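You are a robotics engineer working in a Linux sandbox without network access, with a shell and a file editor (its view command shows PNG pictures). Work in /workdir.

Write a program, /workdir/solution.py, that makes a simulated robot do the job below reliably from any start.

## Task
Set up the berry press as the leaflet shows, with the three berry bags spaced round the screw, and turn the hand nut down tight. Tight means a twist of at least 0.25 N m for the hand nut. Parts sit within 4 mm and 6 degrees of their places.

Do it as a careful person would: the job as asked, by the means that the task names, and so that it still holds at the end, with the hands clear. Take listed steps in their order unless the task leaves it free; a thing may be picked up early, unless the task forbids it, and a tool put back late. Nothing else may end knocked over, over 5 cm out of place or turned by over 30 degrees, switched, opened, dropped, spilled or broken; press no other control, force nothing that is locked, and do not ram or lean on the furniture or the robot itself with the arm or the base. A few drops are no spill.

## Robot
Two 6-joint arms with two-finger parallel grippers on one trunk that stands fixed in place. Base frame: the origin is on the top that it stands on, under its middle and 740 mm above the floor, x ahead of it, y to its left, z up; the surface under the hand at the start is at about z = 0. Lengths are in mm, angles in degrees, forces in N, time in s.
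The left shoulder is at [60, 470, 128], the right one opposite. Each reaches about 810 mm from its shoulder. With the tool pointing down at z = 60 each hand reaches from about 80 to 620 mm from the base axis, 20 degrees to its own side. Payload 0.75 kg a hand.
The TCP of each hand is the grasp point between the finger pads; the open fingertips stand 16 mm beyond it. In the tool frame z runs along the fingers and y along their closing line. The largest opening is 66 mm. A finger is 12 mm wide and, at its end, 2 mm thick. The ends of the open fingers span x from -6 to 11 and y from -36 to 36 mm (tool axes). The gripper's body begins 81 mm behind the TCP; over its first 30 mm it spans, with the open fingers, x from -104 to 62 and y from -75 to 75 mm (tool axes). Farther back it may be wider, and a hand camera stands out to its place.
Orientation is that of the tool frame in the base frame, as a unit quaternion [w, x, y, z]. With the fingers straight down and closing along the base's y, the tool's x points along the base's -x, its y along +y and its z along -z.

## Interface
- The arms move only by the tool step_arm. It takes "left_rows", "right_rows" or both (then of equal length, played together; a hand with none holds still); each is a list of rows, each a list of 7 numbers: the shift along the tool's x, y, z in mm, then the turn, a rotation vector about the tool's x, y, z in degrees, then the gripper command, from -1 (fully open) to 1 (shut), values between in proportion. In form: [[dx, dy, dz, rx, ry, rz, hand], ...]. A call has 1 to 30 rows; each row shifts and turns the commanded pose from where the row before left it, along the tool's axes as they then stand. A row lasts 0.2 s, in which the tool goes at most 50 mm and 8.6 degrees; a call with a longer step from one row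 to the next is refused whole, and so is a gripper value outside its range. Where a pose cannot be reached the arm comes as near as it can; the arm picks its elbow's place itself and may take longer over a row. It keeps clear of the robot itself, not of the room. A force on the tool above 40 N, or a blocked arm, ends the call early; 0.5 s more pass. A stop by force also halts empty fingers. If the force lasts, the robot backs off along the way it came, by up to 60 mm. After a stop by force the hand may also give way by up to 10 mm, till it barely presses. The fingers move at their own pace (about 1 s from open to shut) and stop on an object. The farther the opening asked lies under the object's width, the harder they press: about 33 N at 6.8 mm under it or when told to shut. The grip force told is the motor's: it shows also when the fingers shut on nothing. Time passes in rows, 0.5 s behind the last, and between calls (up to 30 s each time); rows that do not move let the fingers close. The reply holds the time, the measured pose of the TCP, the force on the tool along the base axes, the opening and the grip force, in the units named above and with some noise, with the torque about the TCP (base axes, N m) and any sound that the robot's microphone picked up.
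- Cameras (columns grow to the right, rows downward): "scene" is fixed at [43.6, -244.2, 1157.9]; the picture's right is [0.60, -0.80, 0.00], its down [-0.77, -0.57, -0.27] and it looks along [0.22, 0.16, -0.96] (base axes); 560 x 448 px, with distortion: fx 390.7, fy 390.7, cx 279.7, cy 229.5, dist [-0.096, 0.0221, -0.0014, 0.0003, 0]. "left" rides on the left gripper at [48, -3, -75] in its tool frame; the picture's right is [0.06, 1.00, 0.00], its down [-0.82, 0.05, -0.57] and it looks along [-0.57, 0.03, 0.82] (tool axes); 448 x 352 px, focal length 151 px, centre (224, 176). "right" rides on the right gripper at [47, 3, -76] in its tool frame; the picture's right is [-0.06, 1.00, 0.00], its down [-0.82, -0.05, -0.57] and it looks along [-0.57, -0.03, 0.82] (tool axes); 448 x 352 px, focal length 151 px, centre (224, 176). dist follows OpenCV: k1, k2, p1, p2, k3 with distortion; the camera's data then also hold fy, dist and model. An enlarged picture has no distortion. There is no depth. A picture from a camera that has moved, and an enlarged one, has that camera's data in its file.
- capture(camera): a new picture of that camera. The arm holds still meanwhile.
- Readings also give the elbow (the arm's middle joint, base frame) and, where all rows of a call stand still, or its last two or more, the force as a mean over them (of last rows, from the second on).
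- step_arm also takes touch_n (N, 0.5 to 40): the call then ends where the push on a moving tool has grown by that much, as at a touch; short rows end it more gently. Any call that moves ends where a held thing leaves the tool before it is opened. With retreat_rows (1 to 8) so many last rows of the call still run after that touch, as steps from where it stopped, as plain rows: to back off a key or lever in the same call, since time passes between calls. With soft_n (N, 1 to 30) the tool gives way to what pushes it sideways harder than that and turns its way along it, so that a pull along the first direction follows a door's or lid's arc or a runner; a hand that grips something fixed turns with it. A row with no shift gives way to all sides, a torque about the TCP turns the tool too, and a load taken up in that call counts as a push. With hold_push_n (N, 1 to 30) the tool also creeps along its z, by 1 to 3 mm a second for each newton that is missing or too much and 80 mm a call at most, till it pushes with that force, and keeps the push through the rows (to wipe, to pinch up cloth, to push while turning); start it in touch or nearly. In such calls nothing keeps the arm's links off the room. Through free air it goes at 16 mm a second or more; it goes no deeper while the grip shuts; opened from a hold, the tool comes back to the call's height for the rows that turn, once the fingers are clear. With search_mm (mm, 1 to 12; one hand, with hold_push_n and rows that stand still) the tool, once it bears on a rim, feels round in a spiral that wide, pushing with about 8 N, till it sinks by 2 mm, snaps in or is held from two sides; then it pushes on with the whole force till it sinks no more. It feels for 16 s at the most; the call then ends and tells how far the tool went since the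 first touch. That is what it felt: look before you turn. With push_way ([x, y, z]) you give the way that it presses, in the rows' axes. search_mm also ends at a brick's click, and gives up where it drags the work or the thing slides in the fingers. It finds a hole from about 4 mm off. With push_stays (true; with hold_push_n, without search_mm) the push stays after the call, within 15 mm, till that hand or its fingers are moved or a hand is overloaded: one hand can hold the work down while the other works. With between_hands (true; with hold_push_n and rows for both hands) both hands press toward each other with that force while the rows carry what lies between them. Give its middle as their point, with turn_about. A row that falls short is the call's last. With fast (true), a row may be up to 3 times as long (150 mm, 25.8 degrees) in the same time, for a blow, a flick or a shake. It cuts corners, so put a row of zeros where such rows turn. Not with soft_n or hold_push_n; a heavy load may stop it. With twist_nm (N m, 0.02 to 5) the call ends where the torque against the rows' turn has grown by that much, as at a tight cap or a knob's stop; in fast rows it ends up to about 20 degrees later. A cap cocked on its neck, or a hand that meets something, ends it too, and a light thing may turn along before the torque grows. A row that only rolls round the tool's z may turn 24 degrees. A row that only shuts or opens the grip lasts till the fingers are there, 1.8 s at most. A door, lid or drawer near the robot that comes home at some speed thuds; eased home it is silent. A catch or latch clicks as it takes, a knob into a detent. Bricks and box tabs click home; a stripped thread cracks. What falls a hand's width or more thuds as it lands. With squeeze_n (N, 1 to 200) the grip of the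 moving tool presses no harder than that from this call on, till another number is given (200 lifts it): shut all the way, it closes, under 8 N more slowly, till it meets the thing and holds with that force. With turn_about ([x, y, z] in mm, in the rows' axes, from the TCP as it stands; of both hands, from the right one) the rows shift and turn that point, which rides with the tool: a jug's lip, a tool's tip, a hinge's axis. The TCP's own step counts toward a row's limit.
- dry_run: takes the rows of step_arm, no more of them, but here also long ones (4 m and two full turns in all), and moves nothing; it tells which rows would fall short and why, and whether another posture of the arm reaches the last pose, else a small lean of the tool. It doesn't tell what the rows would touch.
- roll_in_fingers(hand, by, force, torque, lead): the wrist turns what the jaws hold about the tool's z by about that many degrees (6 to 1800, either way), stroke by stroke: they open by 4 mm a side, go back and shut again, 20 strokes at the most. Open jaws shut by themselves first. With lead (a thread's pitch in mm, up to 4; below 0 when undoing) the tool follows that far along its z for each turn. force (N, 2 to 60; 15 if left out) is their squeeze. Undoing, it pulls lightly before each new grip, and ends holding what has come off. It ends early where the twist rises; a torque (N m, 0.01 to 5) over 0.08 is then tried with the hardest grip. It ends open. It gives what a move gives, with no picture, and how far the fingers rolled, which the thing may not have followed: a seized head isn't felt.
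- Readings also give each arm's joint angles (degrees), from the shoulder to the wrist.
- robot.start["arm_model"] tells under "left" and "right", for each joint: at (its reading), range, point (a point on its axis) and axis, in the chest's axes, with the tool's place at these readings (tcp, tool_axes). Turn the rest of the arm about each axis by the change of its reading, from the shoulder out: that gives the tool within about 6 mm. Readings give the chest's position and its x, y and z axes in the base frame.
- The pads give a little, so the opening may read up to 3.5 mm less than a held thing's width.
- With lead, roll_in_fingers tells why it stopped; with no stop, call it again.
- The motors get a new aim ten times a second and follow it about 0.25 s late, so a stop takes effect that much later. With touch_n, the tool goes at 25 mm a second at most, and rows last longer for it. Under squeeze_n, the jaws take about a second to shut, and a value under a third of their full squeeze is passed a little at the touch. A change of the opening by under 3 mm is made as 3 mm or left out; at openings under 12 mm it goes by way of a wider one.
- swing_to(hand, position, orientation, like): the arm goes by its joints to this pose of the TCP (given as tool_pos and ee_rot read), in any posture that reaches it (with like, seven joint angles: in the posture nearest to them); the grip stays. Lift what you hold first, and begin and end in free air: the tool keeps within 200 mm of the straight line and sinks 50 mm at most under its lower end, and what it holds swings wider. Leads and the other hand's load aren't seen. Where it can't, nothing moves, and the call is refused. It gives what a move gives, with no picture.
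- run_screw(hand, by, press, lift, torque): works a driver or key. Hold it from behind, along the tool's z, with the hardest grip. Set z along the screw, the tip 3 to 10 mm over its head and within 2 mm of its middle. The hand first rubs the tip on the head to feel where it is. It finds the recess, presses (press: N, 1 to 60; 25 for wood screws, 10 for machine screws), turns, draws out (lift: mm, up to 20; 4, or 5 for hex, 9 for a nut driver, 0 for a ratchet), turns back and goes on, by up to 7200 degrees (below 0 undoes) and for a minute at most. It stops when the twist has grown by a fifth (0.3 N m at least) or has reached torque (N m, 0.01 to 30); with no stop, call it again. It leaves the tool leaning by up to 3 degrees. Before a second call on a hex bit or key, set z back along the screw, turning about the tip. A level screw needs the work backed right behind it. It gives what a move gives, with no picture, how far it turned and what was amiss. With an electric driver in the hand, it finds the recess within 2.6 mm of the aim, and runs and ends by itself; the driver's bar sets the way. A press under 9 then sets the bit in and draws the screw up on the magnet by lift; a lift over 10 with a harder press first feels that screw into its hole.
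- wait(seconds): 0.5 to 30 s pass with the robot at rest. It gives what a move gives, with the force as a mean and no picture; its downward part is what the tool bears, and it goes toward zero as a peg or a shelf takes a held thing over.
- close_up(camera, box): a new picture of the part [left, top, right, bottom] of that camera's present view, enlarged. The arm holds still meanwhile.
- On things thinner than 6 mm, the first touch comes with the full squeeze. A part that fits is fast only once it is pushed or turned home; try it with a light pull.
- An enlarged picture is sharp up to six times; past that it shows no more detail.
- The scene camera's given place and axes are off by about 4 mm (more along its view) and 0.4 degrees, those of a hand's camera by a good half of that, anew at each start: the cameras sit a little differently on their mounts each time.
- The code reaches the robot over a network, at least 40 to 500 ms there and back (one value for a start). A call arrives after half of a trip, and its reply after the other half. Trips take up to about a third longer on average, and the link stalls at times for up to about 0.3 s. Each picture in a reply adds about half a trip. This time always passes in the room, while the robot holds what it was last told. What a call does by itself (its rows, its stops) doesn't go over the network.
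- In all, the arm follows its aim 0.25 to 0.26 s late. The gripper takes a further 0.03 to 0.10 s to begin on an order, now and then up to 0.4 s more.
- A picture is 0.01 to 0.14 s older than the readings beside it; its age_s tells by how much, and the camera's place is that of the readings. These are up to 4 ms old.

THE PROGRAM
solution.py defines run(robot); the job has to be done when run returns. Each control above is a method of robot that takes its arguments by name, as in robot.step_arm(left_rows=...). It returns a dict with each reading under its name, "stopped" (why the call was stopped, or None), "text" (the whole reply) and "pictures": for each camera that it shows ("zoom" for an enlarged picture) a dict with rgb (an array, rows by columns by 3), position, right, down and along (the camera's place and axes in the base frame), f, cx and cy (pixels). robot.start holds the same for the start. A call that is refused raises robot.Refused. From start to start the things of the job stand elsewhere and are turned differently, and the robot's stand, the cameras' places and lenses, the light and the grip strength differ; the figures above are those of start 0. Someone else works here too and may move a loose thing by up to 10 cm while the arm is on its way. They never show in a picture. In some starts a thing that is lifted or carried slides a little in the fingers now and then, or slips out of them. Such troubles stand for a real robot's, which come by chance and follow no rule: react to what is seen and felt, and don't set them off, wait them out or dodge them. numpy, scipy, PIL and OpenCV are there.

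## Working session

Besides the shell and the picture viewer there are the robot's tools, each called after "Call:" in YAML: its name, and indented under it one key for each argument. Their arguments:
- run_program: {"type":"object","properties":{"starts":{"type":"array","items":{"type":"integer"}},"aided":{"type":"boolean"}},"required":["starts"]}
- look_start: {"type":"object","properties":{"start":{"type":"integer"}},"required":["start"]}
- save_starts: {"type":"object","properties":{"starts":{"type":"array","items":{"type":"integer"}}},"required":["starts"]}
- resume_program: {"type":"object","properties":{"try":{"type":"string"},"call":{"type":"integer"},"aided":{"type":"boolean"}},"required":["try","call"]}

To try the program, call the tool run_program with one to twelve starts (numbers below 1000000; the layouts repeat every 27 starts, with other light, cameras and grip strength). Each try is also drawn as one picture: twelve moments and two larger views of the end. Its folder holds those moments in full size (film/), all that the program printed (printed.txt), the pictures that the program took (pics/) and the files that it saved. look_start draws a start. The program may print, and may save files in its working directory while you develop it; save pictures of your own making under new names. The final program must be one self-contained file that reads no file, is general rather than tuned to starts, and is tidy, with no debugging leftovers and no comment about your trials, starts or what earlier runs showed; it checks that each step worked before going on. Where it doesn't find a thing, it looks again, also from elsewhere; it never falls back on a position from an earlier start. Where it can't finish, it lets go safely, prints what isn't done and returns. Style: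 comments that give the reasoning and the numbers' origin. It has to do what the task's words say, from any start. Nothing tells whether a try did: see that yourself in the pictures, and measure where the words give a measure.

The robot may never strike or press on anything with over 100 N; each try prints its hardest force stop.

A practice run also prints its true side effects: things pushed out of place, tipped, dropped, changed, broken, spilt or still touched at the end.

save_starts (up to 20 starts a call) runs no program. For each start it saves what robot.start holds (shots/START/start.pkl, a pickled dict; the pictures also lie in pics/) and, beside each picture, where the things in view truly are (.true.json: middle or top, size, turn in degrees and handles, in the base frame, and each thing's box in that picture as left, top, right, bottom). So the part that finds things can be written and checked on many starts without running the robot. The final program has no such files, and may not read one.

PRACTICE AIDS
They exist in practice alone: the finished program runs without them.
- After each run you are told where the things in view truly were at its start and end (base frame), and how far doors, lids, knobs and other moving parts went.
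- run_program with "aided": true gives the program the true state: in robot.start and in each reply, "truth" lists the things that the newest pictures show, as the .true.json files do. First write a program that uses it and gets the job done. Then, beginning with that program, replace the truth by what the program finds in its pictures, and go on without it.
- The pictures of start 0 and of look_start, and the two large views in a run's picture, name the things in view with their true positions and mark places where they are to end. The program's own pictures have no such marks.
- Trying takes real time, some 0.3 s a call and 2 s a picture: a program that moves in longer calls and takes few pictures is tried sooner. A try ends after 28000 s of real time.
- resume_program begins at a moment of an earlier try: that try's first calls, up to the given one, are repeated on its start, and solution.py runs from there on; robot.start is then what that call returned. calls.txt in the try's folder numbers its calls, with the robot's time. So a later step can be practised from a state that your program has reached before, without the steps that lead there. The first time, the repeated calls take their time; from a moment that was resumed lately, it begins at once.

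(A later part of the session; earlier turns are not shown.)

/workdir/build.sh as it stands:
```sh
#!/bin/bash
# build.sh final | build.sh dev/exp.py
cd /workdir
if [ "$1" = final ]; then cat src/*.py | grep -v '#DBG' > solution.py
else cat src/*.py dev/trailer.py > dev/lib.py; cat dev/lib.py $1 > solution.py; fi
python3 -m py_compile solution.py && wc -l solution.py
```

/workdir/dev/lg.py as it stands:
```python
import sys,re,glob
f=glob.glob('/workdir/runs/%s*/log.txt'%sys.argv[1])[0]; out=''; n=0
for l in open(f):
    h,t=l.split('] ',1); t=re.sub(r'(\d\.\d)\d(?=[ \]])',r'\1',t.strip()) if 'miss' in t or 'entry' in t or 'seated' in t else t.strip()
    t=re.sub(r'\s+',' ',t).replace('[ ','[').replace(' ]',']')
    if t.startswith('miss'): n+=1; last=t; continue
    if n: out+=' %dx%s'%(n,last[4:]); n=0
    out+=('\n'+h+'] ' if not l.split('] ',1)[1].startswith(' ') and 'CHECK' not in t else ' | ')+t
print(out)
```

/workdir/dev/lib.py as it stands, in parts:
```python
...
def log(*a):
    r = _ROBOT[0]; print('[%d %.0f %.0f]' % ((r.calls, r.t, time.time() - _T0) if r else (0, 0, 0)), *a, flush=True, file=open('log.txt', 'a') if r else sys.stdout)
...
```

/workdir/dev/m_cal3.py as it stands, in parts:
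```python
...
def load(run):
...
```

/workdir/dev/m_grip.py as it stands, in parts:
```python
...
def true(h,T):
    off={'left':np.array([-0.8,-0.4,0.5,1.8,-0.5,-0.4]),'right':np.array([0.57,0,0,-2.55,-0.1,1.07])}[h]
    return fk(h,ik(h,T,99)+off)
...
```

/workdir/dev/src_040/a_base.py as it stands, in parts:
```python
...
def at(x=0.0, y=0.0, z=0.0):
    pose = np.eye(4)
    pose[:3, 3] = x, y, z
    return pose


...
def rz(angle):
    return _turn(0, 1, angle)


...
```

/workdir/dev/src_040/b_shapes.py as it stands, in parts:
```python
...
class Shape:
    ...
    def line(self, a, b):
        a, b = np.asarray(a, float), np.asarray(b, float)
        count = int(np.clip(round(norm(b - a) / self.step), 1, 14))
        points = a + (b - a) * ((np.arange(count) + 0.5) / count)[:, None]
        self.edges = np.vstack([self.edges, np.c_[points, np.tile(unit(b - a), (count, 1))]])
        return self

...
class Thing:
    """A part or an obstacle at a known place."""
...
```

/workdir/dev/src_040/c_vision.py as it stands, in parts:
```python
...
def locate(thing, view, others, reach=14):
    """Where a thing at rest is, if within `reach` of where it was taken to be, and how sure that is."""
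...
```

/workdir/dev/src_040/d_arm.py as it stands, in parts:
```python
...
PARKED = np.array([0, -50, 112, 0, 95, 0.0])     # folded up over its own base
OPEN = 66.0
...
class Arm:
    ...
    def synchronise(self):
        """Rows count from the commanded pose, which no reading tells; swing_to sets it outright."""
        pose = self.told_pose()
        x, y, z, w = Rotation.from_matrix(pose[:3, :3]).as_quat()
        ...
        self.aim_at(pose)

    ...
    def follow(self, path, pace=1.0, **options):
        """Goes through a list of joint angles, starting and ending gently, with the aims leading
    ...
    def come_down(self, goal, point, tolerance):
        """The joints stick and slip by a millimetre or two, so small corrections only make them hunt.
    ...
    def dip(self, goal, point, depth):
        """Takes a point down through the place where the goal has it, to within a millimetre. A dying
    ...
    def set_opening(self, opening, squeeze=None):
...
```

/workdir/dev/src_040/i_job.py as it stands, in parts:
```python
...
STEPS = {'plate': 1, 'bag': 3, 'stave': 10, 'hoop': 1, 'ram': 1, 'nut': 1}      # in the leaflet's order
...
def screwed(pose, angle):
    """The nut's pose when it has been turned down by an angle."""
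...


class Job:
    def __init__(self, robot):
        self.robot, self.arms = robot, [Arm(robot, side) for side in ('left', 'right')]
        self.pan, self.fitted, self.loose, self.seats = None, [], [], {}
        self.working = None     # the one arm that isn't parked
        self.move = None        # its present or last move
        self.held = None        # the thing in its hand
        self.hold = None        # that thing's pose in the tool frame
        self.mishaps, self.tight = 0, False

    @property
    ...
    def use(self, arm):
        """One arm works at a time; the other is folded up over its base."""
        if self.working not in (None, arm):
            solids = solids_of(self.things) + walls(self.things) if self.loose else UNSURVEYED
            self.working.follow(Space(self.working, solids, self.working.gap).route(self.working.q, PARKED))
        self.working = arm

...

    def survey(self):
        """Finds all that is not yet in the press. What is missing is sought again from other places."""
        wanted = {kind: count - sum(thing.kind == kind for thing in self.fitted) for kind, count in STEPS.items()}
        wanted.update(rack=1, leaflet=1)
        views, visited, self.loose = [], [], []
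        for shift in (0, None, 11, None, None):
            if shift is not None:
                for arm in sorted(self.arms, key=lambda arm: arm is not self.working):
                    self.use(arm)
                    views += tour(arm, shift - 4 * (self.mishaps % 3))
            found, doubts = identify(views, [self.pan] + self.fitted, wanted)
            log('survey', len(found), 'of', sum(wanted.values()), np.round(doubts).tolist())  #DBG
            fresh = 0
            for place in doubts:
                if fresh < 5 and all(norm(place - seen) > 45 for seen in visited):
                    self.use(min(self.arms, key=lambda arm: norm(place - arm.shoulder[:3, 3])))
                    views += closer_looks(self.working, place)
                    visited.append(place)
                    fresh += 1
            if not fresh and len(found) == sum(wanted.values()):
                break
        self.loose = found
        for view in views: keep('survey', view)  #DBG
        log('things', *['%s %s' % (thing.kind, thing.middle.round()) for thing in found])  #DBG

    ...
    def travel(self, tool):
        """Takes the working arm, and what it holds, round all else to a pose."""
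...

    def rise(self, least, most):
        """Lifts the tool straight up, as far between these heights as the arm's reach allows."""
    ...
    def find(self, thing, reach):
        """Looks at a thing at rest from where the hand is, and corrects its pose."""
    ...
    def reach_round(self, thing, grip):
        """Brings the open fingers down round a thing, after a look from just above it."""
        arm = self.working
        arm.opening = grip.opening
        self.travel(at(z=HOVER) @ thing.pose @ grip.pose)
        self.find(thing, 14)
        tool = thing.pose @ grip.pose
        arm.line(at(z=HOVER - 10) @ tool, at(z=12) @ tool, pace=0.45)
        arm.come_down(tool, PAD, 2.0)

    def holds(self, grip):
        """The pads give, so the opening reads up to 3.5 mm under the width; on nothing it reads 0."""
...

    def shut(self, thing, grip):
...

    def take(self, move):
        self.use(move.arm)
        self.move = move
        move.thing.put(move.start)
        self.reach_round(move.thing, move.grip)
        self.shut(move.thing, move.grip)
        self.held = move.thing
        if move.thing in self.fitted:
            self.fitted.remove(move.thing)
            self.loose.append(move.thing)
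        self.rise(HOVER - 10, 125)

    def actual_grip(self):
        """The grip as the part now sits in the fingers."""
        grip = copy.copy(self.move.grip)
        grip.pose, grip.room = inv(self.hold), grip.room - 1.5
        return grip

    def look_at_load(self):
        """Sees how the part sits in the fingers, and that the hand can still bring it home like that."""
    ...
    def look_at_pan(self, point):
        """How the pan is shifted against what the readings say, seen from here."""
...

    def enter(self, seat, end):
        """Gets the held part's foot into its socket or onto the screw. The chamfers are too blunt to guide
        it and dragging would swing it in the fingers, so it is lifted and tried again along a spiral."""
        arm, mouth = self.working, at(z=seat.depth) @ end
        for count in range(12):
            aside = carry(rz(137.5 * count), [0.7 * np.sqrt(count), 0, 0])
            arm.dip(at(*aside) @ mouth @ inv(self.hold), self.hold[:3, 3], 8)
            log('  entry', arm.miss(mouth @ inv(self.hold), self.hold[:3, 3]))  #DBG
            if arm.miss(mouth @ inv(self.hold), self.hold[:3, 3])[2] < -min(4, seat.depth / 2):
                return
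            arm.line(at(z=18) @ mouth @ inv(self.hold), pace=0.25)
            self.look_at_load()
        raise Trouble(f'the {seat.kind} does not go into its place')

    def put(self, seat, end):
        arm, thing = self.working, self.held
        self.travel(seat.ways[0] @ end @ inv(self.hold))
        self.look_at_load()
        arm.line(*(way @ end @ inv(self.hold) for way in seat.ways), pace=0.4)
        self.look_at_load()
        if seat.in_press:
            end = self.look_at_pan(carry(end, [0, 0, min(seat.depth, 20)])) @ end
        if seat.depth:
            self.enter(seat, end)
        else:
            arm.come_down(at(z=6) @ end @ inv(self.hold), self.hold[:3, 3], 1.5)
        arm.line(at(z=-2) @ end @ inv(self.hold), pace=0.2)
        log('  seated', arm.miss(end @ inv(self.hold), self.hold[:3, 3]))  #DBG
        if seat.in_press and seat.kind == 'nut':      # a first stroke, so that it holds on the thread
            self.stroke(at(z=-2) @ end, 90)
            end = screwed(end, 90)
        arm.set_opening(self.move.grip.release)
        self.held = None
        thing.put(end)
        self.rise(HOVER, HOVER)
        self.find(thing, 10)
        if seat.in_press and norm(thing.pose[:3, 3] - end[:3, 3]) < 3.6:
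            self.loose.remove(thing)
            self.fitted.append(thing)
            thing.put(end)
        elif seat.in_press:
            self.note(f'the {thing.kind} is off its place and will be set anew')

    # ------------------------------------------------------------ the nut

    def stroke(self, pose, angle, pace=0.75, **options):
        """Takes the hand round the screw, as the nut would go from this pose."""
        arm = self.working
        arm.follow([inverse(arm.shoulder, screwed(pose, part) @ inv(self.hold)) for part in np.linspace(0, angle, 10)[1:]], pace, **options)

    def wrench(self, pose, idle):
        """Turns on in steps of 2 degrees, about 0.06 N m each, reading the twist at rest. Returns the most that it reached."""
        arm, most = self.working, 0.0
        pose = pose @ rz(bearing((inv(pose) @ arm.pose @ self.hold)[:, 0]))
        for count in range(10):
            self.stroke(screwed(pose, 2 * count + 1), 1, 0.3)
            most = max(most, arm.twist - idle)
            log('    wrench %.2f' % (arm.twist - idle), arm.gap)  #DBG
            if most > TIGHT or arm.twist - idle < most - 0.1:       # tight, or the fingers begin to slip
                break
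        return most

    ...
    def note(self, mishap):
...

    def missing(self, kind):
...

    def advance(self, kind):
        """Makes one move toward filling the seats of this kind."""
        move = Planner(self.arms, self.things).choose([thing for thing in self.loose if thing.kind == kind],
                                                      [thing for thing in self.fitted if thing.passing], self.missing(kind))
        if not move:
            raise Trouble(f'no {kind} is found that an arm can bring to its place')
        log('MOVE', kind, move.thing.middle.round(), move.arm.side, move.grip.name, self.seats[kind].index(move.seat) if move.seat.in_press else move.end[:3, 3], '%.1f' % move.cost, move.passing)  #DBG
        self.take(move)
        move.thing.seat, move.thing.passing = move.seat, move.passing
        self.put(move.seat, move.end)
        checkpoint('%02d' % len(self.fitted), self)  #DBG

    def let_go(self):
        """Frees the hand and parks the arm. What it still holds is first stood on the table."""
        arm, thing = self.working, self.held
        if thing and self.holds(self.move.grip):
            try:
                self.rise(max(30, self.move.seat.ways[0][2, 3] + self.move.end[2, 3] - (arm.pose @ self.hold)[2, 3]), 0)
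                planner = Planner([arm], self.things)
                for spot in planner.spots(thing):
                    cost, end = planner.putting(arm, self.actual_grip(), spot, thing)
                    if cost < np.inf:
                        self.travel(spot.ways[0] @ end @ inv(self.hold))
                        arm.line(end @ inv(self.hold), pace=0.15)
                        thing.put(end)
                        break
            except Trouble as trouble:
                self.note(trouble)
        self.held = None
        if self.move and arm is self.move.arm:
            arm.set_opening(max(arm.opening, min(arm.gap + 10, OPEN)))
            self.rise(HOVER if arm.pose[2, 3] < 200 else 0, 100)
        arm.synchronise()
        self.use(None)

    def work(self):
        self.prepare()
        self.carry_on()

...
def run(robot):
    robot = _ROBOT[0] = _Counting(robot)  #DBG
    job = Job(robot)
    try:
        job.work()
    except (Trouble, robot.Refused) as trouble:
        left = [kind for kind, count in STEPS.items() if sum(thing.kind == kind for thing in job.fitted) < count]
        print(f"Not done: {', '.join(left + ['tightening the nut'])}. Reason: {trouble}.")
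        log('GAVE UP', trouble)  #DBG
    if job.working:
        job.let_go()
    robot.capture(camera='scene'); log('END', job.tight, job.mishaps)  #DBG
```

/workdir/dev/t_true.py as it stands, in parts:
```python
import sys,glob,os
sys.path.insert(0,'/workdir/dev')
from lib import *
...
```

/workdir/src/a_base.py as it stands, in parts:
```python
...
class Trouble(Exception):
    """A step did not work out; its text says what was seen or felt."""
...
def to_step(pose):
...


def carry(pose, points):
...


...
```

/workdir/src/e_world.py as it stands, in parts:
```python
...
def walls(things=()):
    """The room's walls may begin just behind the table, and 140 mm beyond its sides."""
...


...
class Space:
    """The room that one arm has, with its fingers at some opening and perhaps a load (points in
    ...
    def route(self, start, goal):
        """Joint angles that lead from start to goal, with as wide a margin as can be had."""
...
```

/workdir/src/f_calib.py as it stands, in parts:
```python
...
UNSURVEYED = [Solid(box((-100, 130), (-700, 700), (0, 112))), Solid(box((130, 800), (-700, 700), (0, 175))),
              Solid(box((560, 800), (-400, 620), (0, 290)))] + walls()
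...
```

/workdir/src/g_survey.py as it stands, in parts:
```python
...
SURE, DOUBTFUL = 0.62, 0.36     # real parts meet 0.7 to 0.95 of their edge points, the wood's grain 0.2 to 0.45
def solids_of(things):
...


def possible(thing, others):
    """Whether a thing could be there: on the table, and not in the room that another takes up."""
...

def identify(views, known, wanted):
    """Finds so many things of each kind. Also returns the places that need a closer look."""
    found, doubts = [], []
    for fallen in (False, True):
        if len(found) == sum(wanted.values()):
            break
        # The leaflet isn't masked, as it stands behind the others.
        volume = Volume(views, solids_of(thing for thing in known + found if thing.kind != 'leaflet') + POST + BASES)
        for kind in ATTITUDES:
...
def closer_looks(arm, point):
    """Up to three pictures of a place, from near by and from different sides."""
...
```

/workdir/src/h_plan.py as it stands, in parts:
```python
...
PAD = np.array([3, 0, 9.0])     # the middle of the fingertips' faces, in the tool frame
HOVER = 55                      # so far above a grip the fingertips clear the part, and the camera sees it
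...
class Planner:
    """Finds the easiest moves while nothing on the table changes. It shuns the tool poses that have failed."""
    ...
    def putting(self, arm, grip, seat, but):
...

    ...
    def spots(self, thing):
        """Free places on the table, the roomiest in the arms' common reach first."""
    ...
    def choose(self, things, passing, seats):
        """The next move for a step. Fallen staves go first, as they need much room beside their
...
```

```bash
cd /workdir; cat > dev/ed.py <<'EOF'
def sub(path, old, new, n=1):
    path='/workdir/src/'+path
    s=open(path).read(); assert s.count(old)>=1, (path, old); assert n==0 or s.count(old)==n, (path, old, s.count(old)); open(path,'w').write(s.replace(old,new))
def between(path, a, b, new):
    path='/workdir/src/'+path
    s=open(path).read(); assert s.count(a)==1,(a,s.count(a)); i=s.index(a); j=s.index(b,i) if b else len(s); open(path,'w').write(s[:i]+new+s[j:])
EOF
python3 - <<'EOF'
import sys; sys.path.insert(0,'/workdir/dev')
from ed import *
J='i_job.py'
sub(J,"""        self.mishaps, self.tight = 0, False
""","""        self.attempt = None     # the arm and the tool pose that are being tried
        self.failures = []      # those at which something went wrong
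        self.mishaps, self.tight = 0, False
""")
between(J,"    def survey(self):","        for shift in (0, None, 11",'''    def over_press(self, thing):
        return norm((thing.middle - self.pan.pose[:3, 3])[:2]) < 90

    def search_press(self, kind):
        """The parts of a kind that stand in the press, but are not known to be in their places."""
        self.use(min(self.arms, key=lambda arm: norm(self.pan.middle - arm.shoulder[:3, 3])))
        views, found = closer_looks(self.working, self.pan.middle), []
        for seat in self.missing(kind):
            others = [self.pan] + self.fitted + found
            sureness, pose = max((locate(Thing(kind, seat.pose), view, solids_of(others), 18) for view in views),
                                 key=lambda pair: pair[0], default=(0, None))
            log('  in press %.2f' % sureness, to_step(inv(seat.pose) @ pose))  #DBG
            if sureness > SURE and possible(Thing(kind, at(z=8) @ pose), found):
                found.append(Thing(kind, pose))
        return found

    def survey(self):
        """Finds all that is not yet in its place. What is missing is sought again from other places."""
        astray = [thing for kind in {thing.kind for thing in self.loose if self.over_press(thing)} for thing in self.search_press(kind)]
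        known = [self.pan] + self.fitted + astray
        wanted = {kind: count - sum(thing.kind == kind for thing in known) for kind, count in STEPS.items()}
        wanted.update(rack=1, leaflet=1)
        views, visited = [], []
''')
sub(J,"identify(views, [self.pan] + self.fitted, wanted)","identify(views, known, wanted)")
sub(J,"        self.loose = found\n","        self.loose = astray + found\n")
sub(J,"""            solids = solids_of(self.things) + walls(self.things) if self.loose else UNSURVEYED
            self.working.follow(Space(self.working, solids, self.working.gap).route(self.working.q, PARKED))
""","""            low = self.working.pose[2, 3] < 200 or self.move and self.attempt
            solids = solids_of(self.things) + walls(self.things) if low else UNSURVEYED
            self.working.follow(Space(self.working, solids, self.working.gap).route(self.working.q, PARKED))
""")
sub(J,"arm.come_down(tool, PAD, 2.0)","arm.come_down(tool, PAD)")
between(J,"    def take(self, move):","    def actual_grip",'''    def take(self, move):
        arm, thing = move.arm, move.thing
        self.use(arm)
        self.move, self.attempt = move, (arm, move.start @ move.grip.pose)
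        thing.put(move.start)
        self.reach_round(thing, move.grip)
        self.shut(thing, move.grip)
        # The jaws have centred the part between them; across that, it sits as the hand has missed it.
        self.hold = at(*-arm.miss(thing.pose @ move.grip.pose, PAD) @ arm.pose[:3, :3] * [1, 0, 1]) @ self.hold
        self.held = thing
        if thing in self.fitted:
            self.fitted.remove(thing)
            self.loose.append(thing)
        self.rise(HOVER - 10, 125)

''')
between(J,"    def enter(self, seat, end):","    # ------------------------------------------------------------ the nut",'''    def enter(self, seat, end):
        """Gets the held part's foot into its socket or onto the screw. The chamfers are too blunt to guide
        it and dragging would swing it in the fingers, so it is lifted and tried again along a spiral."""
        arm, mouth = self.working, at(z=seat.depth) @ end
        for count in range(12):
            aside = carry(rz(137.5 * count), [0.7 * np.sqrt(count), 0, 0])
            arm.dip(at(*aside) @ mouth @ inv(self.hold), self.hold[:3, 3], 8)
            log('  entry', self.miss(mouth))  #DBG
            if self.start_thread(end) if seat.kind == 'nut' else self.miss(mouth)[2] < -4:
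                return
            arm.line(at(z=18) @ mouth @ inv(self.hold), pace=0.25)
            self.look_at_load()
        raise Trouble(f'the {seat.kind} does not go into its place')

    def miss(self, pose):
        """How far the held part's foot is from a pose."""
        return self.working.miss(pose @ inv(self.hold), self.hold[:3, 3])

    def put(self, seat, end):
        arm, thing = self.working, self.held
        self.travel(seat.ways[0] @ end @ inv(self.hold))
        self.attempt = arm, end @ self.move.grip.pose
        self.look_at_load()
        arm.line(*(way @ end @ inv(self.hold) for way in seat.ways), pace=0.4)
        self.look_at_load()
        if seat.in_press:
            end = self.look_at_pan(carry(end, [0, 0, min(seat.depth, 20)])) @ end
        if not seat.depth:
            arm.dip(end @ inv(self.hold), self.hold[:3, 3], 2)
        else:
            self.enter(seat, end)
            if seat.kind == 'nut':
                end = screwed(end, 90)
            arm.line(at(z=-2) @ end @ inv(self.hold), pace=0.2)
        log('  seated', self.miss(end))  #DBG
        if self.miss(end)[2] > 4:
            raise Trouble(f'the {thing.kind} stays {self.miss(end)[2]:.0f} mm above its place')
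        arm.set_opening(self.move.grip.release)
        self.held = None
        thing.put(end)
        self.rise(HOVER, HOVER)
        self.find(thing, 10)
        # 4 mm are allowed, and the look is good to 1 mm; from above, it tells heights less well.
        if seat.in_press and norm(thing.pose[:2, 3] - end[:2, 3]) < 3 and abs(thing.pose[2, 3] - end[2, 3]) < 4.5:
            self.loose.remove(thing)
            self.fitted.append(thing)
            thing.put(end)
        elif seat.in_press:
            self.note(f'the {thing.kind} is off its place and will be set anew')

''')
sub(J,'''    def wrench(self, pose, idle):''','''    def start_thread(self, end):
        """Gives the nut its first quarter turn and then a light pull. Tells whether the thread holds it."""
        arm = self.working
        self.stroke(at(z=-2) @ end, 90)
        low = arm.pose
        with suppress(Trouble):
            arm.line(at(z=11) @ low, pace=0.2)
        log('  tug', (arm.pose - low)[:3, 3], arm.reply[arm.side + '_wrist_force'], arm.reply['stopped'])  #DBG
        return (arm.pose - low)[2, 3] < 5

    def wrench(self, pose, idle):''')
between(J,"    def advance(self, kind):","        if not move:",'''    def advance(self, kind):
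        """Makes one move toward filling the seats of this kind. A part that is astray in the press goes first."""
        things = [thing for thing in self.loose if thing.kind == kind]
        things = [thing for thing in things if self.over_press(thing)] or things
        move = Planner(self.arms, self.things, self.failures).choose(things, [thing for thing in self.fitted if thing.passing], self.missing(kind))
''')
sub(J,"""        if not move:
            raise""","""        if not move:
            self.mishaps += 2       # the survey has been thorough, so another one is unlikely to help
            raise""")
between(J,"    def let_go(self):","    def work(self):",'''    def set_aside(self):
        """Draws the held part out of the press and stands it on the table."""
        arm, thing = self.working, self.held
        self.rise(max(30, self.move.seat.ways[0][2, 3] + self.move.end[2, 3] - (arm.pose @ self.hold)[2, 3]), 0)
        planner = Planner([arm], self.things)
        for spot in planner.spots(thing):
            cost, end = planner.putting(arm, self.actual_grip(), spot, thing)
            if cost < np.inf:
                self.travel(spot.ways[0] @ end @ inv(self.hold))
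                arm.line(end @ inv(self.hold), pace=0.15)
                thing.put(end)
                return

    def let_go(self):
        """Frees the hand and parks the arm."""
        arm = self.working
        if self.held and self.holds(self.move.grip):
            try:
                self.set_aside()
            except Trouble as trouble:
                self.note(trouble)
        self.held = None
        if self.attempt:
            with suppress(Trouble):
                arm.set_opening(max(arm.opening, min(arm.gap + 10, OPEN)))
                self.rise(HOVER if arm.pose[2, 3] < 200 else 0, 100)
        arm.synchronise()
        self.use(None)
        self.attempt = None

''')
sub(J,"""                self.note(trouble)
                self.let_go()
                if kind:""","""                self.note(trouble)
                self.failures += [self.attempt] if self.attempt else []
                self.let_go()
                if kind:""")
sub(J,"""    if job.working:
        job.let_go()
""","""    with suppress(Trouble, robot.Refused):
        job.let_go()
""")
EOF
sed -n 1,45p src/i_job.py
```

```text
# ---------------------------------------------------------------- the job

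STEPS = {'plate': 1, 'bag': 3, 'stave': 10, 'hoop': 1, 'ram': 1, 'nut': 1}      # in the leaflet's order
SQUEEZE = {'bag': 4}        # N; berries bruise from about 7 N on
PITCH = 2.0                 # of the screw
TIGHT = 0.42                # N m over the free nut's reading: 0.25 is asked, and the grip cams out near 0.9


def screwed(pose, angle):
    """The nut's pose when it has been turned down by an angle."""
    return pose @ rz(-angle) @ at(z=-PITCH * angle / 360)


class Job:
    def __init__(self, robot):
        self.robot, self.arms = robot, [Arm(robot, side) for side in ('left', 'right')]
        self.pan, self.fitted, self.loose, self.seats = None, [], [], {}
        self.working = None     # the one arm that isn't parked
        self.move = None        # its present or last move
        self.held = None        # the thing in its hand
        self.hold = None        # that thing's pose in the tool frame
        self.attempt = None     # the arm and the tool pose that are being tried
        self.failures = []      # those at which something went wrong
        self.mishaps, self.tight = 0, False

    @property
    def things(self):
        return [self.pan] + self.fitted + self.loose

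    def use(self, arm):
        """One arm works at a time; the other is folded up over its base."""
        if self.working not in (None, arm):
            low = self.working.pose[2, 3] < 200 or self.move and self.attempt
            solids = solids_of(self.things) + walls(self.things) if low else UNSURVEYED
            self.working.follow(Space(self.working, solids, self.working.gap).route(self.working.q, PARKED))
        self.working = arm

    def prepare(self):
        for arm in self.arms:
            arm.synchronise()
            arm.follow([PARKED])
        calibration = Calibration(self.arms)
        for arm in self.arms:
```

```bash
cd /workdir; python3 - <<'EOF'
import sys; sys.path.insert(0,'/workdir/dev')
from ed import *
J='i_job.py'
sub(J,"""            low = self.working.pose[2, 3] < 200 or self.move and self.attempt
            solids = solids_of(self.things) + walls(self.things) if low else UNSURVEYED
""","""            solids = solids_of(self.things) + walls(self.things) if self.loose else UNSURVEYED
""")
sub(J,"""        astray = [thing for kind in {thing.kind for thing in self.loose if self.over_press(thing)} for thing in self.search_press(kind)]
""","""        suspects, self.loose = {thing.kind for thing in self.loose if self.over_press(thing)}, []
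        astray = [thing for kind in suspects for thing in self.search_press(kind)]
""")
between(J,"    def let_go(self):","    def work(self):",'''    def let_go(self):
        """Frees the hand and parks the arm."""
        arm = self.working
        if self.held:
            self.held.put(arm.pose @ self.hold)
            with suppress(Trouble):
                if self.holds(self.move.grip):
                    self.set_aside()
            self.held = None
        if self.move and arm is self.move.arm:
            with suppress(Trouble):
                arm.set_opening(max(arm.opening, min(arm.gap + 10, OPEN)))
                self.rise(HOVER if arm.pose[2, 3] < 200 else 0, 100)
        if arm:
            arm.synchronise()
            self.use(None)

''')
sub(J,"""        self.put(move.seat, move.end)
""","""        self.put(move.seat, move.end)
        self.attempt = None
""")
EOF
./build.sh dev/x_none.py; sed -n '/def carry_on/,$p' src/i_job.py; cat dev/t_plan.py
```

```text
1868 solution.py
    def carry_on(self):
        while not self.tight:
            try:
                kind = next((kind for kind in STEPS if self.missing(kind)), None)
                self.advance(kind) if kind else self.tighten()
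            except Trouble as trouble:
                self.note(trouble)
                self.failures += [self.attempt] if self.attempt else []
                self.let_go()
                if kind:
                    self.survey()
            if self.mishaps > 10:
                raise Trouble('too much has gone wrong')


def run(robot):
    robot = _ROBOT[0] = _Counting(robot)  #DBG
    job = Job(robot)
    try:
        job.work()
    except (Trouble, robot.Refused) as trouble:
        left = [kind for kind, count in STEPS.items() if sum(thing.kind == kind for thing in job.fitted) < count]
        print(f"Not done: {', '.join(left + ['tightening the nut'])}. Reason: {trouble}.")
        log('GAVE UP', trouble)  #DBG
    with suppress(Trouble, robot.Refused):
        job.let_go()
    robot.capture(camera='scene'); log('END', job.tight, job.mishaps)  #DBG
from lib import *
import glob,json,sys
arms=restore('../runs/023_start1/ck_cal.pkl').arms
for a in arms: a.shoulder=SHOULDER[a.side]
def layout(s):
    T=[]
    for f in glob.glob(f'/workdir/shots/{s}/pics/*.true.json')+glob.glob(f'/workdir/shots/{s+27}/pics/*.true.json'):
        J=json.load(open(f)); J=J if isinstance(J,list) else J.get('things',J)
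        T+=[t for t in J if all(norm(np.subtract(t['centre'],u['centre']))>8 for u in T)]
    p=[t for t in T if t['name']=='press pan'][0]; pan=Thing('pan',at(*p['centre'][:2])@rz(p['yaw']-90)@at(-10)); loose=[]
    for t in T:
        k={'drain plate':'plate','berry bag':'bag'}.get(t['name'],t['name'])
        if k not in STEPS: continue
        if t['tilt']>5: loose.append(Thing(k,at(*t['centre'])@rz(t['yaw'])@(rx(90) if 15<t['centre'][2]<18 else ry(t['tilt']))@at(z=-54)))
        else: loose.append(Thing(k,at(*t['centre'][:2])@rz(t['yaw'])))
    x,y=pan.pose[:2,3]
    for k,c in (('leaflet',[at(x+215,y+150),at(x+160,y+110),at(x+250,y+150)]),('rack',[at(x+30,y+270),at(x-30,y+253),at(x+70,y+253)]),('ram',[at(x+150,y-190),at(x+200,y-120),at(x+40,y-200)]),('nut',[at(x-170,y-100),at(x-60,y-175),at(x+10,y-175)])):
        if any(t.kind==k for t in loose): continue
        for q in c:
            if possible(Thing(k,q),loose+[pan]): loose.append(Thing(k,q)); break
    return pan,loose
for s in sys.argv[1:]:
    if '_' in s: job=restore('../runs/%s/ck_cal.pkl'%s); pan,loose=job.pan,job.loose
    else: pan,loose=layout(int(s))
    fitted=[]; out=[]; t0=time.time(); worst=0
    for kind in STEPS:
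        free=seats(kind,pan.pose); allseats=list(free); passing=[]; out.append('|'+kind[:2])
        while free:
            things=[t for t in loose if t.kind==kind]
            if not things and not passing: out.append('none'); break
            t1=time.time(); m=Planner(arms,[pan]+fitted+loose).choose(things,passing,free); worst=max(worst,time.time()-t1)
            if not m or len(out)>60: out.append('FAIL%s'%[allseats.index(x) for x in free]); break
            out.append('%s%s%s%d:%.0f%s'%(m.arm.side[0],allseats.index(m.seat) if m.seat.in_press else 'T','n' if m.grip.width==33 else 't',m.grip.name[2],m.cost,'>'*m.passing))
            if m.thing in passing: passing.remove(m.thing); fitted.remove(m.thing); loose.append(m.thing); free.append(m.thing.seat)
            m.thing.put(m.end); m.thing.seat=m.seat
            if m.seat.in_press:
                loose.remove(m.thing); fitted.append(m.thing); free.remove(m.seat)
                if m.passing: passing.append(m.thing)
    print(s,pan.pose[:2,3].round(),*out,'%.0f/%.0fs'%(time.time()-t0,worst),flush=True)
```

```bash
cd /workdir/dev; (python3 t_plan.py 0 2 3 4 5 6 7 8 9 10 > /tmp/p1.txt 2>&1 &  python3 t_plan.py 1 11 12 13 14 15 16 17 18 19 > /tmp/p2.txt 2>&1; wait); cat /tmp/p1.txt /tmp/p2.txt | cut -c1-260
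```

```text
0 [297. -88.] |pl r0t35:13 |ba r1t30:3 l2t20:2 l0t20:2 |st l0t10:5 r3t20:5 r4t30:9 l5t45:5 r2t30:4 l1t20:6 l6t20:4 l7t10:4 l9t0:2 l8t0:2 |ho r0t0:11 |ra r0t0:0 |nu r0t0:0 3/0s
2 [395.  27.] |pl r0t35:13 |ba l1t20:3 r0t30:4 l2t20:2 |st l3t20:6 l8t0:3> r1t10:2 l8t0:9> r0t10:5 l8t0:9> r2t30:8 l7t0:3 l9t20:3 l4t10:2 FAIL[5, 6, 8] |ho r0t0:13 |ra r0t30:3 |nu l0t28:4 6/1s
3 [335.  84.] |pl r0t35:13 |ba r1t45:5 l2t20:2 l0t20:3 |st l3t20:6 l4t30:5 l0t0:3 l7t0:3 l6t0:1 l5t0:1 l2t0:1 l1t0:1 l8t0:1 l9t0:2 |ho r0t20:16 |ra r0t30:4 |nu l0t0:1 3/1s
4 [327.  -5.] |pl r0t35:13 |ba l2t20:2 r1t20:2 l0t20:3 |st r3t10:3 l4t75:13 l2t30:5 l0t0:3 l5t20:3 l7t0:3 l6t0:3 l1t10:2 l9t0:1 l8t10:5 |ho r0t0:11 |ra r0t10:2 |nu r0t21:4 4/1s
5 [345.  16.] |pl r0t35:13 |ba l2t20:2 r0t20:2 lTt0:2> r1t20:2 |st l9t0:4> r4t10:4 l1t10:4> r3t0:3 l2t30:4 l0t0:3 l5t20:3 l7t0:3 l6t0:2 l1t10:2 l9t0:1 l8t0:1 |ho r0t0:11 |ra r0t20:2 |nu l0t21:3 9/3s
6 [340.   0.] |pl r0t35:13 |ba r1t-30:5 l2t20:2 l0t20:3 |st r4n45:15 l9t0:4> r3t10:4 l2t30:4 l5t30:4 l0t0:3 l7t0:3 l6t10:3 l1t10:3 l9t0:1 lTn45:7> l8t0:1 |ho r0t0:11 |ra r0t20:2 |nu l0t28:4 5/1s
7 [291. -48.] |pl r0t35:13 |ba r1t20:2 l0t20:2 l2t20:2 |st r3n45:6 r4t20:5 r2t45:5 l0t10:4 l5t30:4 l1t20:3 l7t0:3 l9n90:29 l6t10:3 l8t0:1 |ho r0t0:11 |ra r0t0:0 |nu r0t0:1 4/1s
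8 [293.  46.] |pl r0t35:13 |ba l2t20:2 r1t45:5 l0t20:2 |st l7n60:13 l3t60:12 l4t30:4 l0t0:3 l2t10:1 l6t0:1 l5t0:1 l1t0:1 l9t0:1 l8t20:27 |ho r0t0:11 |ra r0t20:2 |nu l0t0:1 4/1s
9 [360.  -4.] |pl r0t35:13 |ba r1t20:2 l0t20:2 l2t20:3 |st l5t30:3 r0t0:3 r3t30:6 l9t0:2> r2t10:2 l9t0:3> r4t10:3 l1t20:3 l7t0:3 l6t10:3 l9t0:1 l8t20:7 |ho r0t0:11 |ra r0t20:2 |nu r0t28:5 5/1s
10 [ 340. -100.] |pl r0t35:13 |ba l2t20:3 r1t20:2 r0t20:2 |st l7t20:5 r0t10:5 r4t45:8 l9t20:4> r5t0:1 r3t45:10 l9t20:4> r1t0:1 l9t20:4> r8t0:1 l9t20:5> r2t0:1 l6t30:9 l9t-20:7 |ho r0t0:11 |ra r0t0:0 |nu r0t0:1 7/1s
1 [349.   1.] |pl r0t35:13 |ba lTt0:2> l2t20:2 lTt0:2> r1t20:2 l0t30:4 |st l5t30:3 r3t10:3 r4t20:4 l2t30:4 l0t0:3 l7t0:3 l6t10:3 l1t10:2 l9t0:1 l8t0:1 |ho r0t0:11 |ra r0t20:2 |nu l0t28:4 10/3s
11 [340.   0.] |pl r0t35:13 |ba r1t20:2 l2t20:2 l0t20:3 |st l7n75:35 r3n45:6 r4t20:7 l2t30:4 l5t20:4 l0t0:3 l6t10:3 l1t10:4 l9t0:0 l8t20:6 |ho r0t0:11 |ra r0t20:2 |nu l0t28:4 4/1s
12 [340. 100.] |pl r0t35:12 |ba l1t10:6 l2t20:3 l0t20:3 |st l3t10:5 l4t20:3 l0t0:3 l7t0:3 l6t0:1 l5t0:1 l2t0:1 l1t0:1 l8t0:1 lTt90:51> l9t0:1 |ho r0t20:18 |ra r0t40:4 |nu l0t0:1 5/1s
13 [340. 100.] |pl r0t35:13 |ba r1t20:3 l2t20:2 l0t20:3 |st l0n90:44 l3t10:5 l4t20:3 l7t0:3 l6t0:1 l5t0:1 l2t0:1 l1t0:1 l8t0:1 l9t0:1 |ho r0t20:18 |ra r0t40:4 |nu l0t0:1 3/1s
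14 [ 335. -125.] |pl r0t35:13 |ba l2t30:3 r1t20:3 r0t20:4 |st r7t0:3 r0t0:3 r3n45:6 r4t30:8 r5t30:8 l9t30:5> r2t0:1 l9t30:6> r8t0:1 l9t30:11> r1t0:1 l9t30:10 l6t30:9 |ho r0t0:11 |ra r0t0:0 |nu r0t0:1 6/1s
15 [273.  46.] |pl r0t35:13 |ba l1t10:9 l0t30:5 l2t-30:6 |st r3t20:5 l4t20:3 l0t0:3 l7t0:3 l2t10:1 l6t0:1 l5t0:1 l1t0:1 l8t30:4 r9t30:13 |ho r0t0:11 |ra r0t20:2 |nu l0t0:3 4/1s
16 [340.   0.] |pl r0t35:13 |ba r1t20:2 l2t20:3 l0t20:3 |st r4t45:9 l9t0:4> r3t10:3 l2t30:4 l5t30:4 l0t0:3 l7t0:3 l6t10:3 l1t10:2 l9t0:1 l8t0:1 |ho r0t0:11 |ra r0t20:2 |nu l0t28:4 4/1s
17 [ 338. -106.] |pl r0t35:13 |ba l2t20:3 r1t20:2 l0t30:4 |st r7t10:4 r0n45:6 r4t-30:7 l9t20:4> r5t0:1 l9t20:4> r1t0:1 l9t20:4> r2t0:1 l9t20:4> r8t0:1 l9t20:7> r3t0:3 l6t30:9 l9t20:5 |ho r0t0:11 |ra r0t0:0 |nu r0t0:1 7/1s
18 [384.  15.] |pl r0t35:13 |ba r1t20:2 l2t20:2 l0t20:3 |st l9t0:4> r4t20:4 r3n90:22 l2t30:5 l5t30:4 l0t0:3 l7t0:3 l6t10:3 l1t10:2 l9t0:1 l8t0:1 |ho r0t0:11 |ra r0t30:3 |nu l0t28:5 5/1s
19 [340. -50.] |pl r0t35:13 |ba l2t20:2 lTt0:2> r1t20:2 l0t20:3 |st r3t20:5 l9t0:2> r4t0:2 l2t60:7 l5t45:5 l0t10:4 l1t20:4 l6t20:4 l7t10:3 l9t0:1 l8t0:1 |ho r0t0:11 |ra r0t10:1 |nu r0t7:2 7/3s
```

```bash
cd /workdir; mkdir -p /tmp/old; cat dev/src_040/*.py dev/trailer.py > /tmp/old/lib.py; cp dev/t_plan.py /tmp/old/; cd /workdir/dev; PYTHONPATH=/tmp/old python3 /tmp/old/t_plan.py 2; python3 lg.py 040_start2 | grep "MOVE stave\|things" | cut -c1-420 | sed 's/| found.*//' ; python3 - <<'EOF'
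import json,glob
for f in glob.glob('/workdir/shots/2/pics/*scene.true.json'):
    J=json.load(open(f)); J=J if isinstance(J,list) else J.get('things',J)
    for t in J:
        if t['tilt']>5: print(t)
EOF
```

```text
[170 259 330] things leaflet [648. 111. 129.] rack [371. 270. 12.] plate [584. -324. 10.] ram [435. -182. 28.] hoop [225. -327. 8.] nut [219. -123. 12.] bag [156. 259. 25.] bag [235. 146. 24.] bag [156. 42. 26.] stave [481. 254. 56.] stave [230. 42. 56.] stave [64. 224. 55.] stave [482. 178. 55.] stave [478. 301. 55.] stave [424. 422. 55.] stave [345. 410. 55.] stave [188. 374. 23.] stave [236. 348. 28.] stave [286. 
[257 446 488] MOVE stave [188. 374. 23.] left ([-4.0, 0.0, 72.0], 0, 45) 7 9.6 False 
[275 476 518] MOVE stave [236. 348. 28.] left ([-4.0, 0.0, 72.0], 0, 45) 5 5.8 False 
[303 524 567] MOVE stave [230. 42. 56.] left ([0, 0, 79], 90, 20) 3 6.2 False 
[321 552 595] MOVE stave [64. 224. 55.] left ([0, 0, 79], 90, 0) 8 2.7 True 
[345 591 636] MOVE stave [330. 9. 84.] right ([0, 0, 79], 90, 20) 1 2.3 False 
[365 627 673] MOVE stave [345. 410. 55.] left ([0, 0, 79], 90, 0) 8 8.5 True 
[385 663 707] MOVE stave [330. 10. 85.] right ([0, 0, 79], 90, 10) 0 5.0 False 
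[406 702 747] MOVE stave [481. 254. 56.] left ([0, 0, 79], 90, 0) 8 8.6 True 
[427 742 790] MOVE stave [331. 9. 85.] right ([0, 0, 79], 90, 30) 2 8.1 False 
[446 775 827] MOVE stave [478. 301. 55.] left ([0, 0, 79], 90, 20) 9 2.4 False 
[465 807 863] MOVE stave [424. 422. 55.] left ([0, 0, 79], 90, 10) 4 2.1 False 
[489 846 906] MOVE stave [482. 178. 55.] left ([0, 0, 79], 90, 0) 6 2.0 False 
[507 873 937] MOVE stave [286. 279. 17.] left ([0, 0, 52], 90, 75) [160. -30. 0.] 18.3 True 
[522 898 960] MOVE stave [161. -29. 55.] left ([0, 0, 79], 90, 0) 8 1.1 False 
{'name': 'stave', 'centre': [186.0, 374.0, 23.0], 'size': [14.0, 33.0, 108.0], 'yaw': -35.0, 'tilt': 72, 'foot_top_z': [-1.0, 46.0], 'box': [137, 247, 165, 283]}
{'name': 'stave', 'centre': [285.0, 279.0, 17.0], 'size': [14.0, 33.0, 108.0], 'yaw': 29.0, 'tilt': 90, 'foot_top_z': [0.0, 33.0], 'box': [173, 222, 207, 243]}
{'name': 'stave', 'centre': [235.0, 349.0, 27.0], 'size': [14.0, 33.0, 108.0], 'yaw': 143.0, 'tilt': 67, 'foot_top_z': [-1.0, 55.0], 'box': [147, 230, 175, 258]}Traceback (most recent call last):
  File "/tmp/old/t_plan.py", line 1, in <module>
    from lib import *
  File "/tmp/old/lib.py", line 8, in <module>
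    import cv2
ModuleNotFoundError: No module named 'cv2'
```

```bash
cd /workdir/dev; sed -i "s#job=restore('../runs/%s/ck_cal.pkl'%s)#job=restore(glob.glob('../runs/%s/ck_[c0][a0]*.pkl'%s)[0])#" t_plan.py; cp t_plan.py /tmp/old/; (python3 /tmp/old/t_plan.py 2 040_start2 040_start8 040_start11 040_start12 040_start13 039_start7 > /tmp/p1.txt 2>&1 & python3 t_plan.py 040_start2 040_start8 040_start11 040_start12 040_start13 039_start7 > /tmp/p2.txt 2>&1; wait); cat /tmp/p1.txt; echo; cat /tmp/p2.txt
```

```text
2 [395.  27.] |pl r0t35:13 |ba l1t20:3 r0t30:4 l2t20:2 |st l3t20:6 l8t0:3> r1t10:2 l8t0:9> r0t10:5 l8t0:9> r2t30:8 l7t0:3 l9t20:3 l4t10:2 FAIL[5, 6, 8] |ho r0t0:13 |ra r0t30:3 |nu l0t28:4 5/1s
040_start2 [395.  27.] |pl r0t35:12 |ba l1t20:3 r0t20:4 l2t20:2 |st l7n45:10 l5n45:6 l3t20:6 l8t0:3> r1t20:2 l8t0:9> r0t10:5 l8t0:9> r2t30:8 l9t20:2 l4t10:2 l6t0:2 lTt75:18> l8t0:1 |ho r0t10:14 |ra r0t30:3 |nu l0t28:4 6/1s
040_start8 [290.  47.] |pl r0t35:13 |ba r1t20:2 l0t20:2 l2t20:3 |st l7n60:12 l3t45:11 l4t20:4 l0t0:3 l2t10:1 l6t0:1 l5t0:1 l1t0:1 l9t0:1 l8t0:1 |ho r0t0:11 |ra r0t20:2 |nu l0t0:3 3/1s
040_start11 [336.  -4.] |pl r0t35:13 |ba r1t20:2 l2t20:2 l0t20:3 |st r3n45:6 r4t20:6 l2t30:5 l7n75:15 l5t30:4 l0t0:3 l6t10:3 l1t10:4 l9t0:0 l8t20:6 |ho r0t0:11 |ra r0t20:2 |nu r0t21:4 3/1s
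040_start12 [341.  99.] |pl r0t35:11 |ba l1t10:6 l2t20:3 l0t20:3 |st l8t75:9 l3t20:5 l4t20:4 l0t0:3 l7t0:3 l6t0:1 l9t0:1 l5t0:1 l2t0:1 l1t0:1 |ho r0t20:17 |ra r0t40:4 |nu l0t0:1 3/1s
040_start13 [337.  98.] |pl r0t35:11 |ba r1t20:3 l2t20:2 l0t20:3 |st l0n75:14 l3t10:5 l4t20:3 l7t0:3 l6t0:1 l5t0:1 l2t0:1 l1t0:1 l8t0:1 l9t0:1 |ho r0t20:18 |ra r0t40:4 |nu l0t0:2 3/1s
039_start7 [289. -46.] |pl r0t35:12 |ba r1t20:2 l0t20:2 l2t20:2 |st r3n45:6 r4t20:6 r2t45:5 l0t0:4 l5t30:4 l1t20:3 l7n90:18 l6t10:3 l9t0:1 l8t0:1 |ho r0t0:11 |ra r0t0:0 |nu r0t0:1 3/1s

040_start2 [395.  27.] |pl r0t35:12 |ba l1t20:3 r0t20:4 l2t20:2 |st l7n45:10 l5n45:6 l3t20:6 l8t0:3> r1t20:2 l8t0:9> r0t10:5 l8t0:9> r2t30:8 l9t20:2 l4t10:2 l6t0:2 lTt75:18> l8t0:1 |ho r0t10:14 |ra r0t30:3 |nu l0t28:4 6/1s
040_start8 [290.  47.] |pl r0t35:13 |ba r1t20:2 l0t20:2 l2t20:3 |st l7n60:12 l3t45:11 l4t20:4 l0t0:3 l2t10:1 l6t0:1 l5t0:1 l1t0:1 l9t0:1 l8t10:29 |ho r0t0:11 |ra r0t20:2 |nu l0t0:3 4/1s
040_start11 [336.  -4.] |pl r0t35:13 |ba r1t20:2 l2t20:2 l0t20:3 |st r3n45:6 r4t20:6 l2t30:5 l7n75:15 l5t30:4 l0t0:3 l6t10:3 l1t10:4 l9t0:0 l8t20:6 |ho r0t0:11 |ra r0t20:2 |nu r0t21:4 3/1s
040_start12 [341.  99.] |pl r0t35:11 |ba l1t10:6 l2t20:3 l0t20:3 |st l8t75:9 l3t20:5 l4t20:4 l0t0:3 l7t0:3 l6t0:1 l9t0:1 l5t0:1 l2t0:1 l1t0:1 |ho r0t20:17 |ra r0t40:4 |nu l0t0:1 3/1s
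040_start13 [337.  98.] |pl r0t35:11 |ba r1t20:3 l2t20:2 l0t20:3 |st l0n75:14 l3t10:5 l4t20:3 l7t0:3 l6t0:1 l5t0:1 l2t0:1 l1t0:1 l8t0:1 l9t0:1 |ho r0t20:18 |ra r0t40:4 |nu l0t0:2 3/1s
039_start7 [289. -46.] |pl r0t35:12 |ba r1t20:2 l0t20:2 l2t20:2 |st r3n45:6 r4t20:6 r2t45:5 l0t0:4 l5t30:4 l1t20:3 l7n90:18 l6t10:3 l9t0:1 l8t0:1 |ho r0t0:11 |ra r0t0:0 |nu r0t0:1 3/1s
```

Call:
run_program:
  starts: [8,13,0,5]
  aided: true

```text
start 8: the simulator could not run this start; take another

start 13: the simulator could not run this start; take another

start 0: the simulator could not run this start; take another

start 5: the simulator could not run this start; take another
```

```bash
cd /workdir; ls -t runs | head -5; free -m; df -h . | tail -1; ps aux --sort=-%mem | head -5 | cut -c1-200
```

```text
042_start8
041_start8
040_start8
040_start13
040_start11
               total        used        free      shared  buff/cache   available
Mem:            3984         338        3567          13         319        3646
Swap:              0           0           0
/dev/vda        252G  5.5G   76G   7% /
USER       PID %CPU %MEM    VSZ   RSS TTY      STAT START   TIME COMMAND
root         1  0.2  0.3  65992 13756 ?        S<Ll Dec30   2:38 /process_api --firecracker-init --addr 0.0.0.0:2024 --max-ws-buffer-size 32768 --block-local-connections --log-vsock-port 5002 --contro
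agent      450  0.0  0.1   6128  5088 ?        Ss   Dec30   0:00 bash /dev/fd/3
agent     9462  0.0  0.1   7112  4240 ?        R    13:44   0:00 ps aux --sort=-%mem
```

Call:
run_program:
  starts: [8]
  aided: true

```text
start 8: the program ran to its end; ended at 2477 s after 1692 calls; force stops 0; side effects: none; picture: runs/044_start8/film.png
truly, at the start (base frame, mm): press pan middle [283.0, 46.0, 85.0], turned -91.0 degrees; drain plate middle [427.0, -336.0, 10.0], turned -165.0 degrees; berry bag middle [240.0, -98.0, 25.0], turned 1.0 degrees; berry bag middle [218.0, 267.0, 25.0], turned 7.0 degrees; berry bag middle [128.0, 222.0, 25.0], turned 76.0 degrees; stave middle [190.0, 347.0, 7.0], turned -42.0 degrees; stave middle [427.0, 274.0, 54.0], turned -71.0 degrees; stave middle [313.0, 492.0, 54.0], turned 178.0 degrees; stave middle [456.0, 139.0, 54.0], turned -78.0 degrees; stave middle [179.0, 458.0, 54.0], turned -176.0 degrees; stave middle [246.0, 397.0, 54.0], turned -127.0 degrees; stave middle [208.0, 194.0, 54.0], turned 113.0 degrees; stave middle [46.0, 301.0, 54.0], turned 15.0 degrees; stave middle [422.0, 331.0, 54.0], turned -103.0 degrees; stave middle [230.0, 532.0, 54.0], turned 106.0 degrees; hoop middle [133.0, -267.0, 8.0], turned 30.0 degrees
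truly, at the end (base frame, mm): press pan middle [283.0, 46.0, 85.0], turned -91.0 degrees; drain plate middle [293.0, 46.0, 56.0], turned -174.0 degrees; berry bag middle [257.0, 46.0, 74.0], turned 46.0 degrees; berry bag middle [312.0, 75.0, 74.0], turned -68.0 degrees; berry bag middle [312.0, 16.0, 74.0], turned 105.0 degrees; stave middle [315.0, 109.0, 84.0], turned 72.0 degrees; stave middle [313.0, -18.0, 84.0], turned -73.0 degrees; stave middle [238.0, 7.0, 84.0], turned 35.0 degrees; stave middle [346.0, 5.0, 84.0], turned 144.0 degrees; stave middle [179.0, 458.0, 54.0], turned -176.0 degrees; stave middle [348.0, 84.0, 84.0], turned -145.0 degrees; stave middle [239.0, 86.0, 84.0], turned 143.0 degrees; stave middle [360.0, 44.0, 84.0], turned 179.0 degrees; stave middle [271.0, -18.0, 84.0], turned -109.0 degrees; stave middle [226.0, 47.0, 84.0], turned -1.0 degrees; hoop middle [133.0, -267.0, 8.0], turned 30.0 degrees
Mishap: the left arm was stopped: out of reach.
Mishap: the left arm was stopped: out of reach.
Mishap: the left arm was stopped: out of reach.
Mishap: the left arm was stopped: out of reach.
Mishap: the left arm was stopped: out of reach.
Mishap: the left arm was stopped: out of reach.
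Mishap: the left arm was stopped: out of reach.
Mishap: the left arm was stopped: out of reach.
Mishap: the left arm was stopped: out of reach.
Mishap: the left arm was stopped: out of reach.
Mishap: the left arm was stopped: out of reach.
Not done: stave, hoop, ram, nut, tightening the nut. Reason: too much has gone wrong.
```

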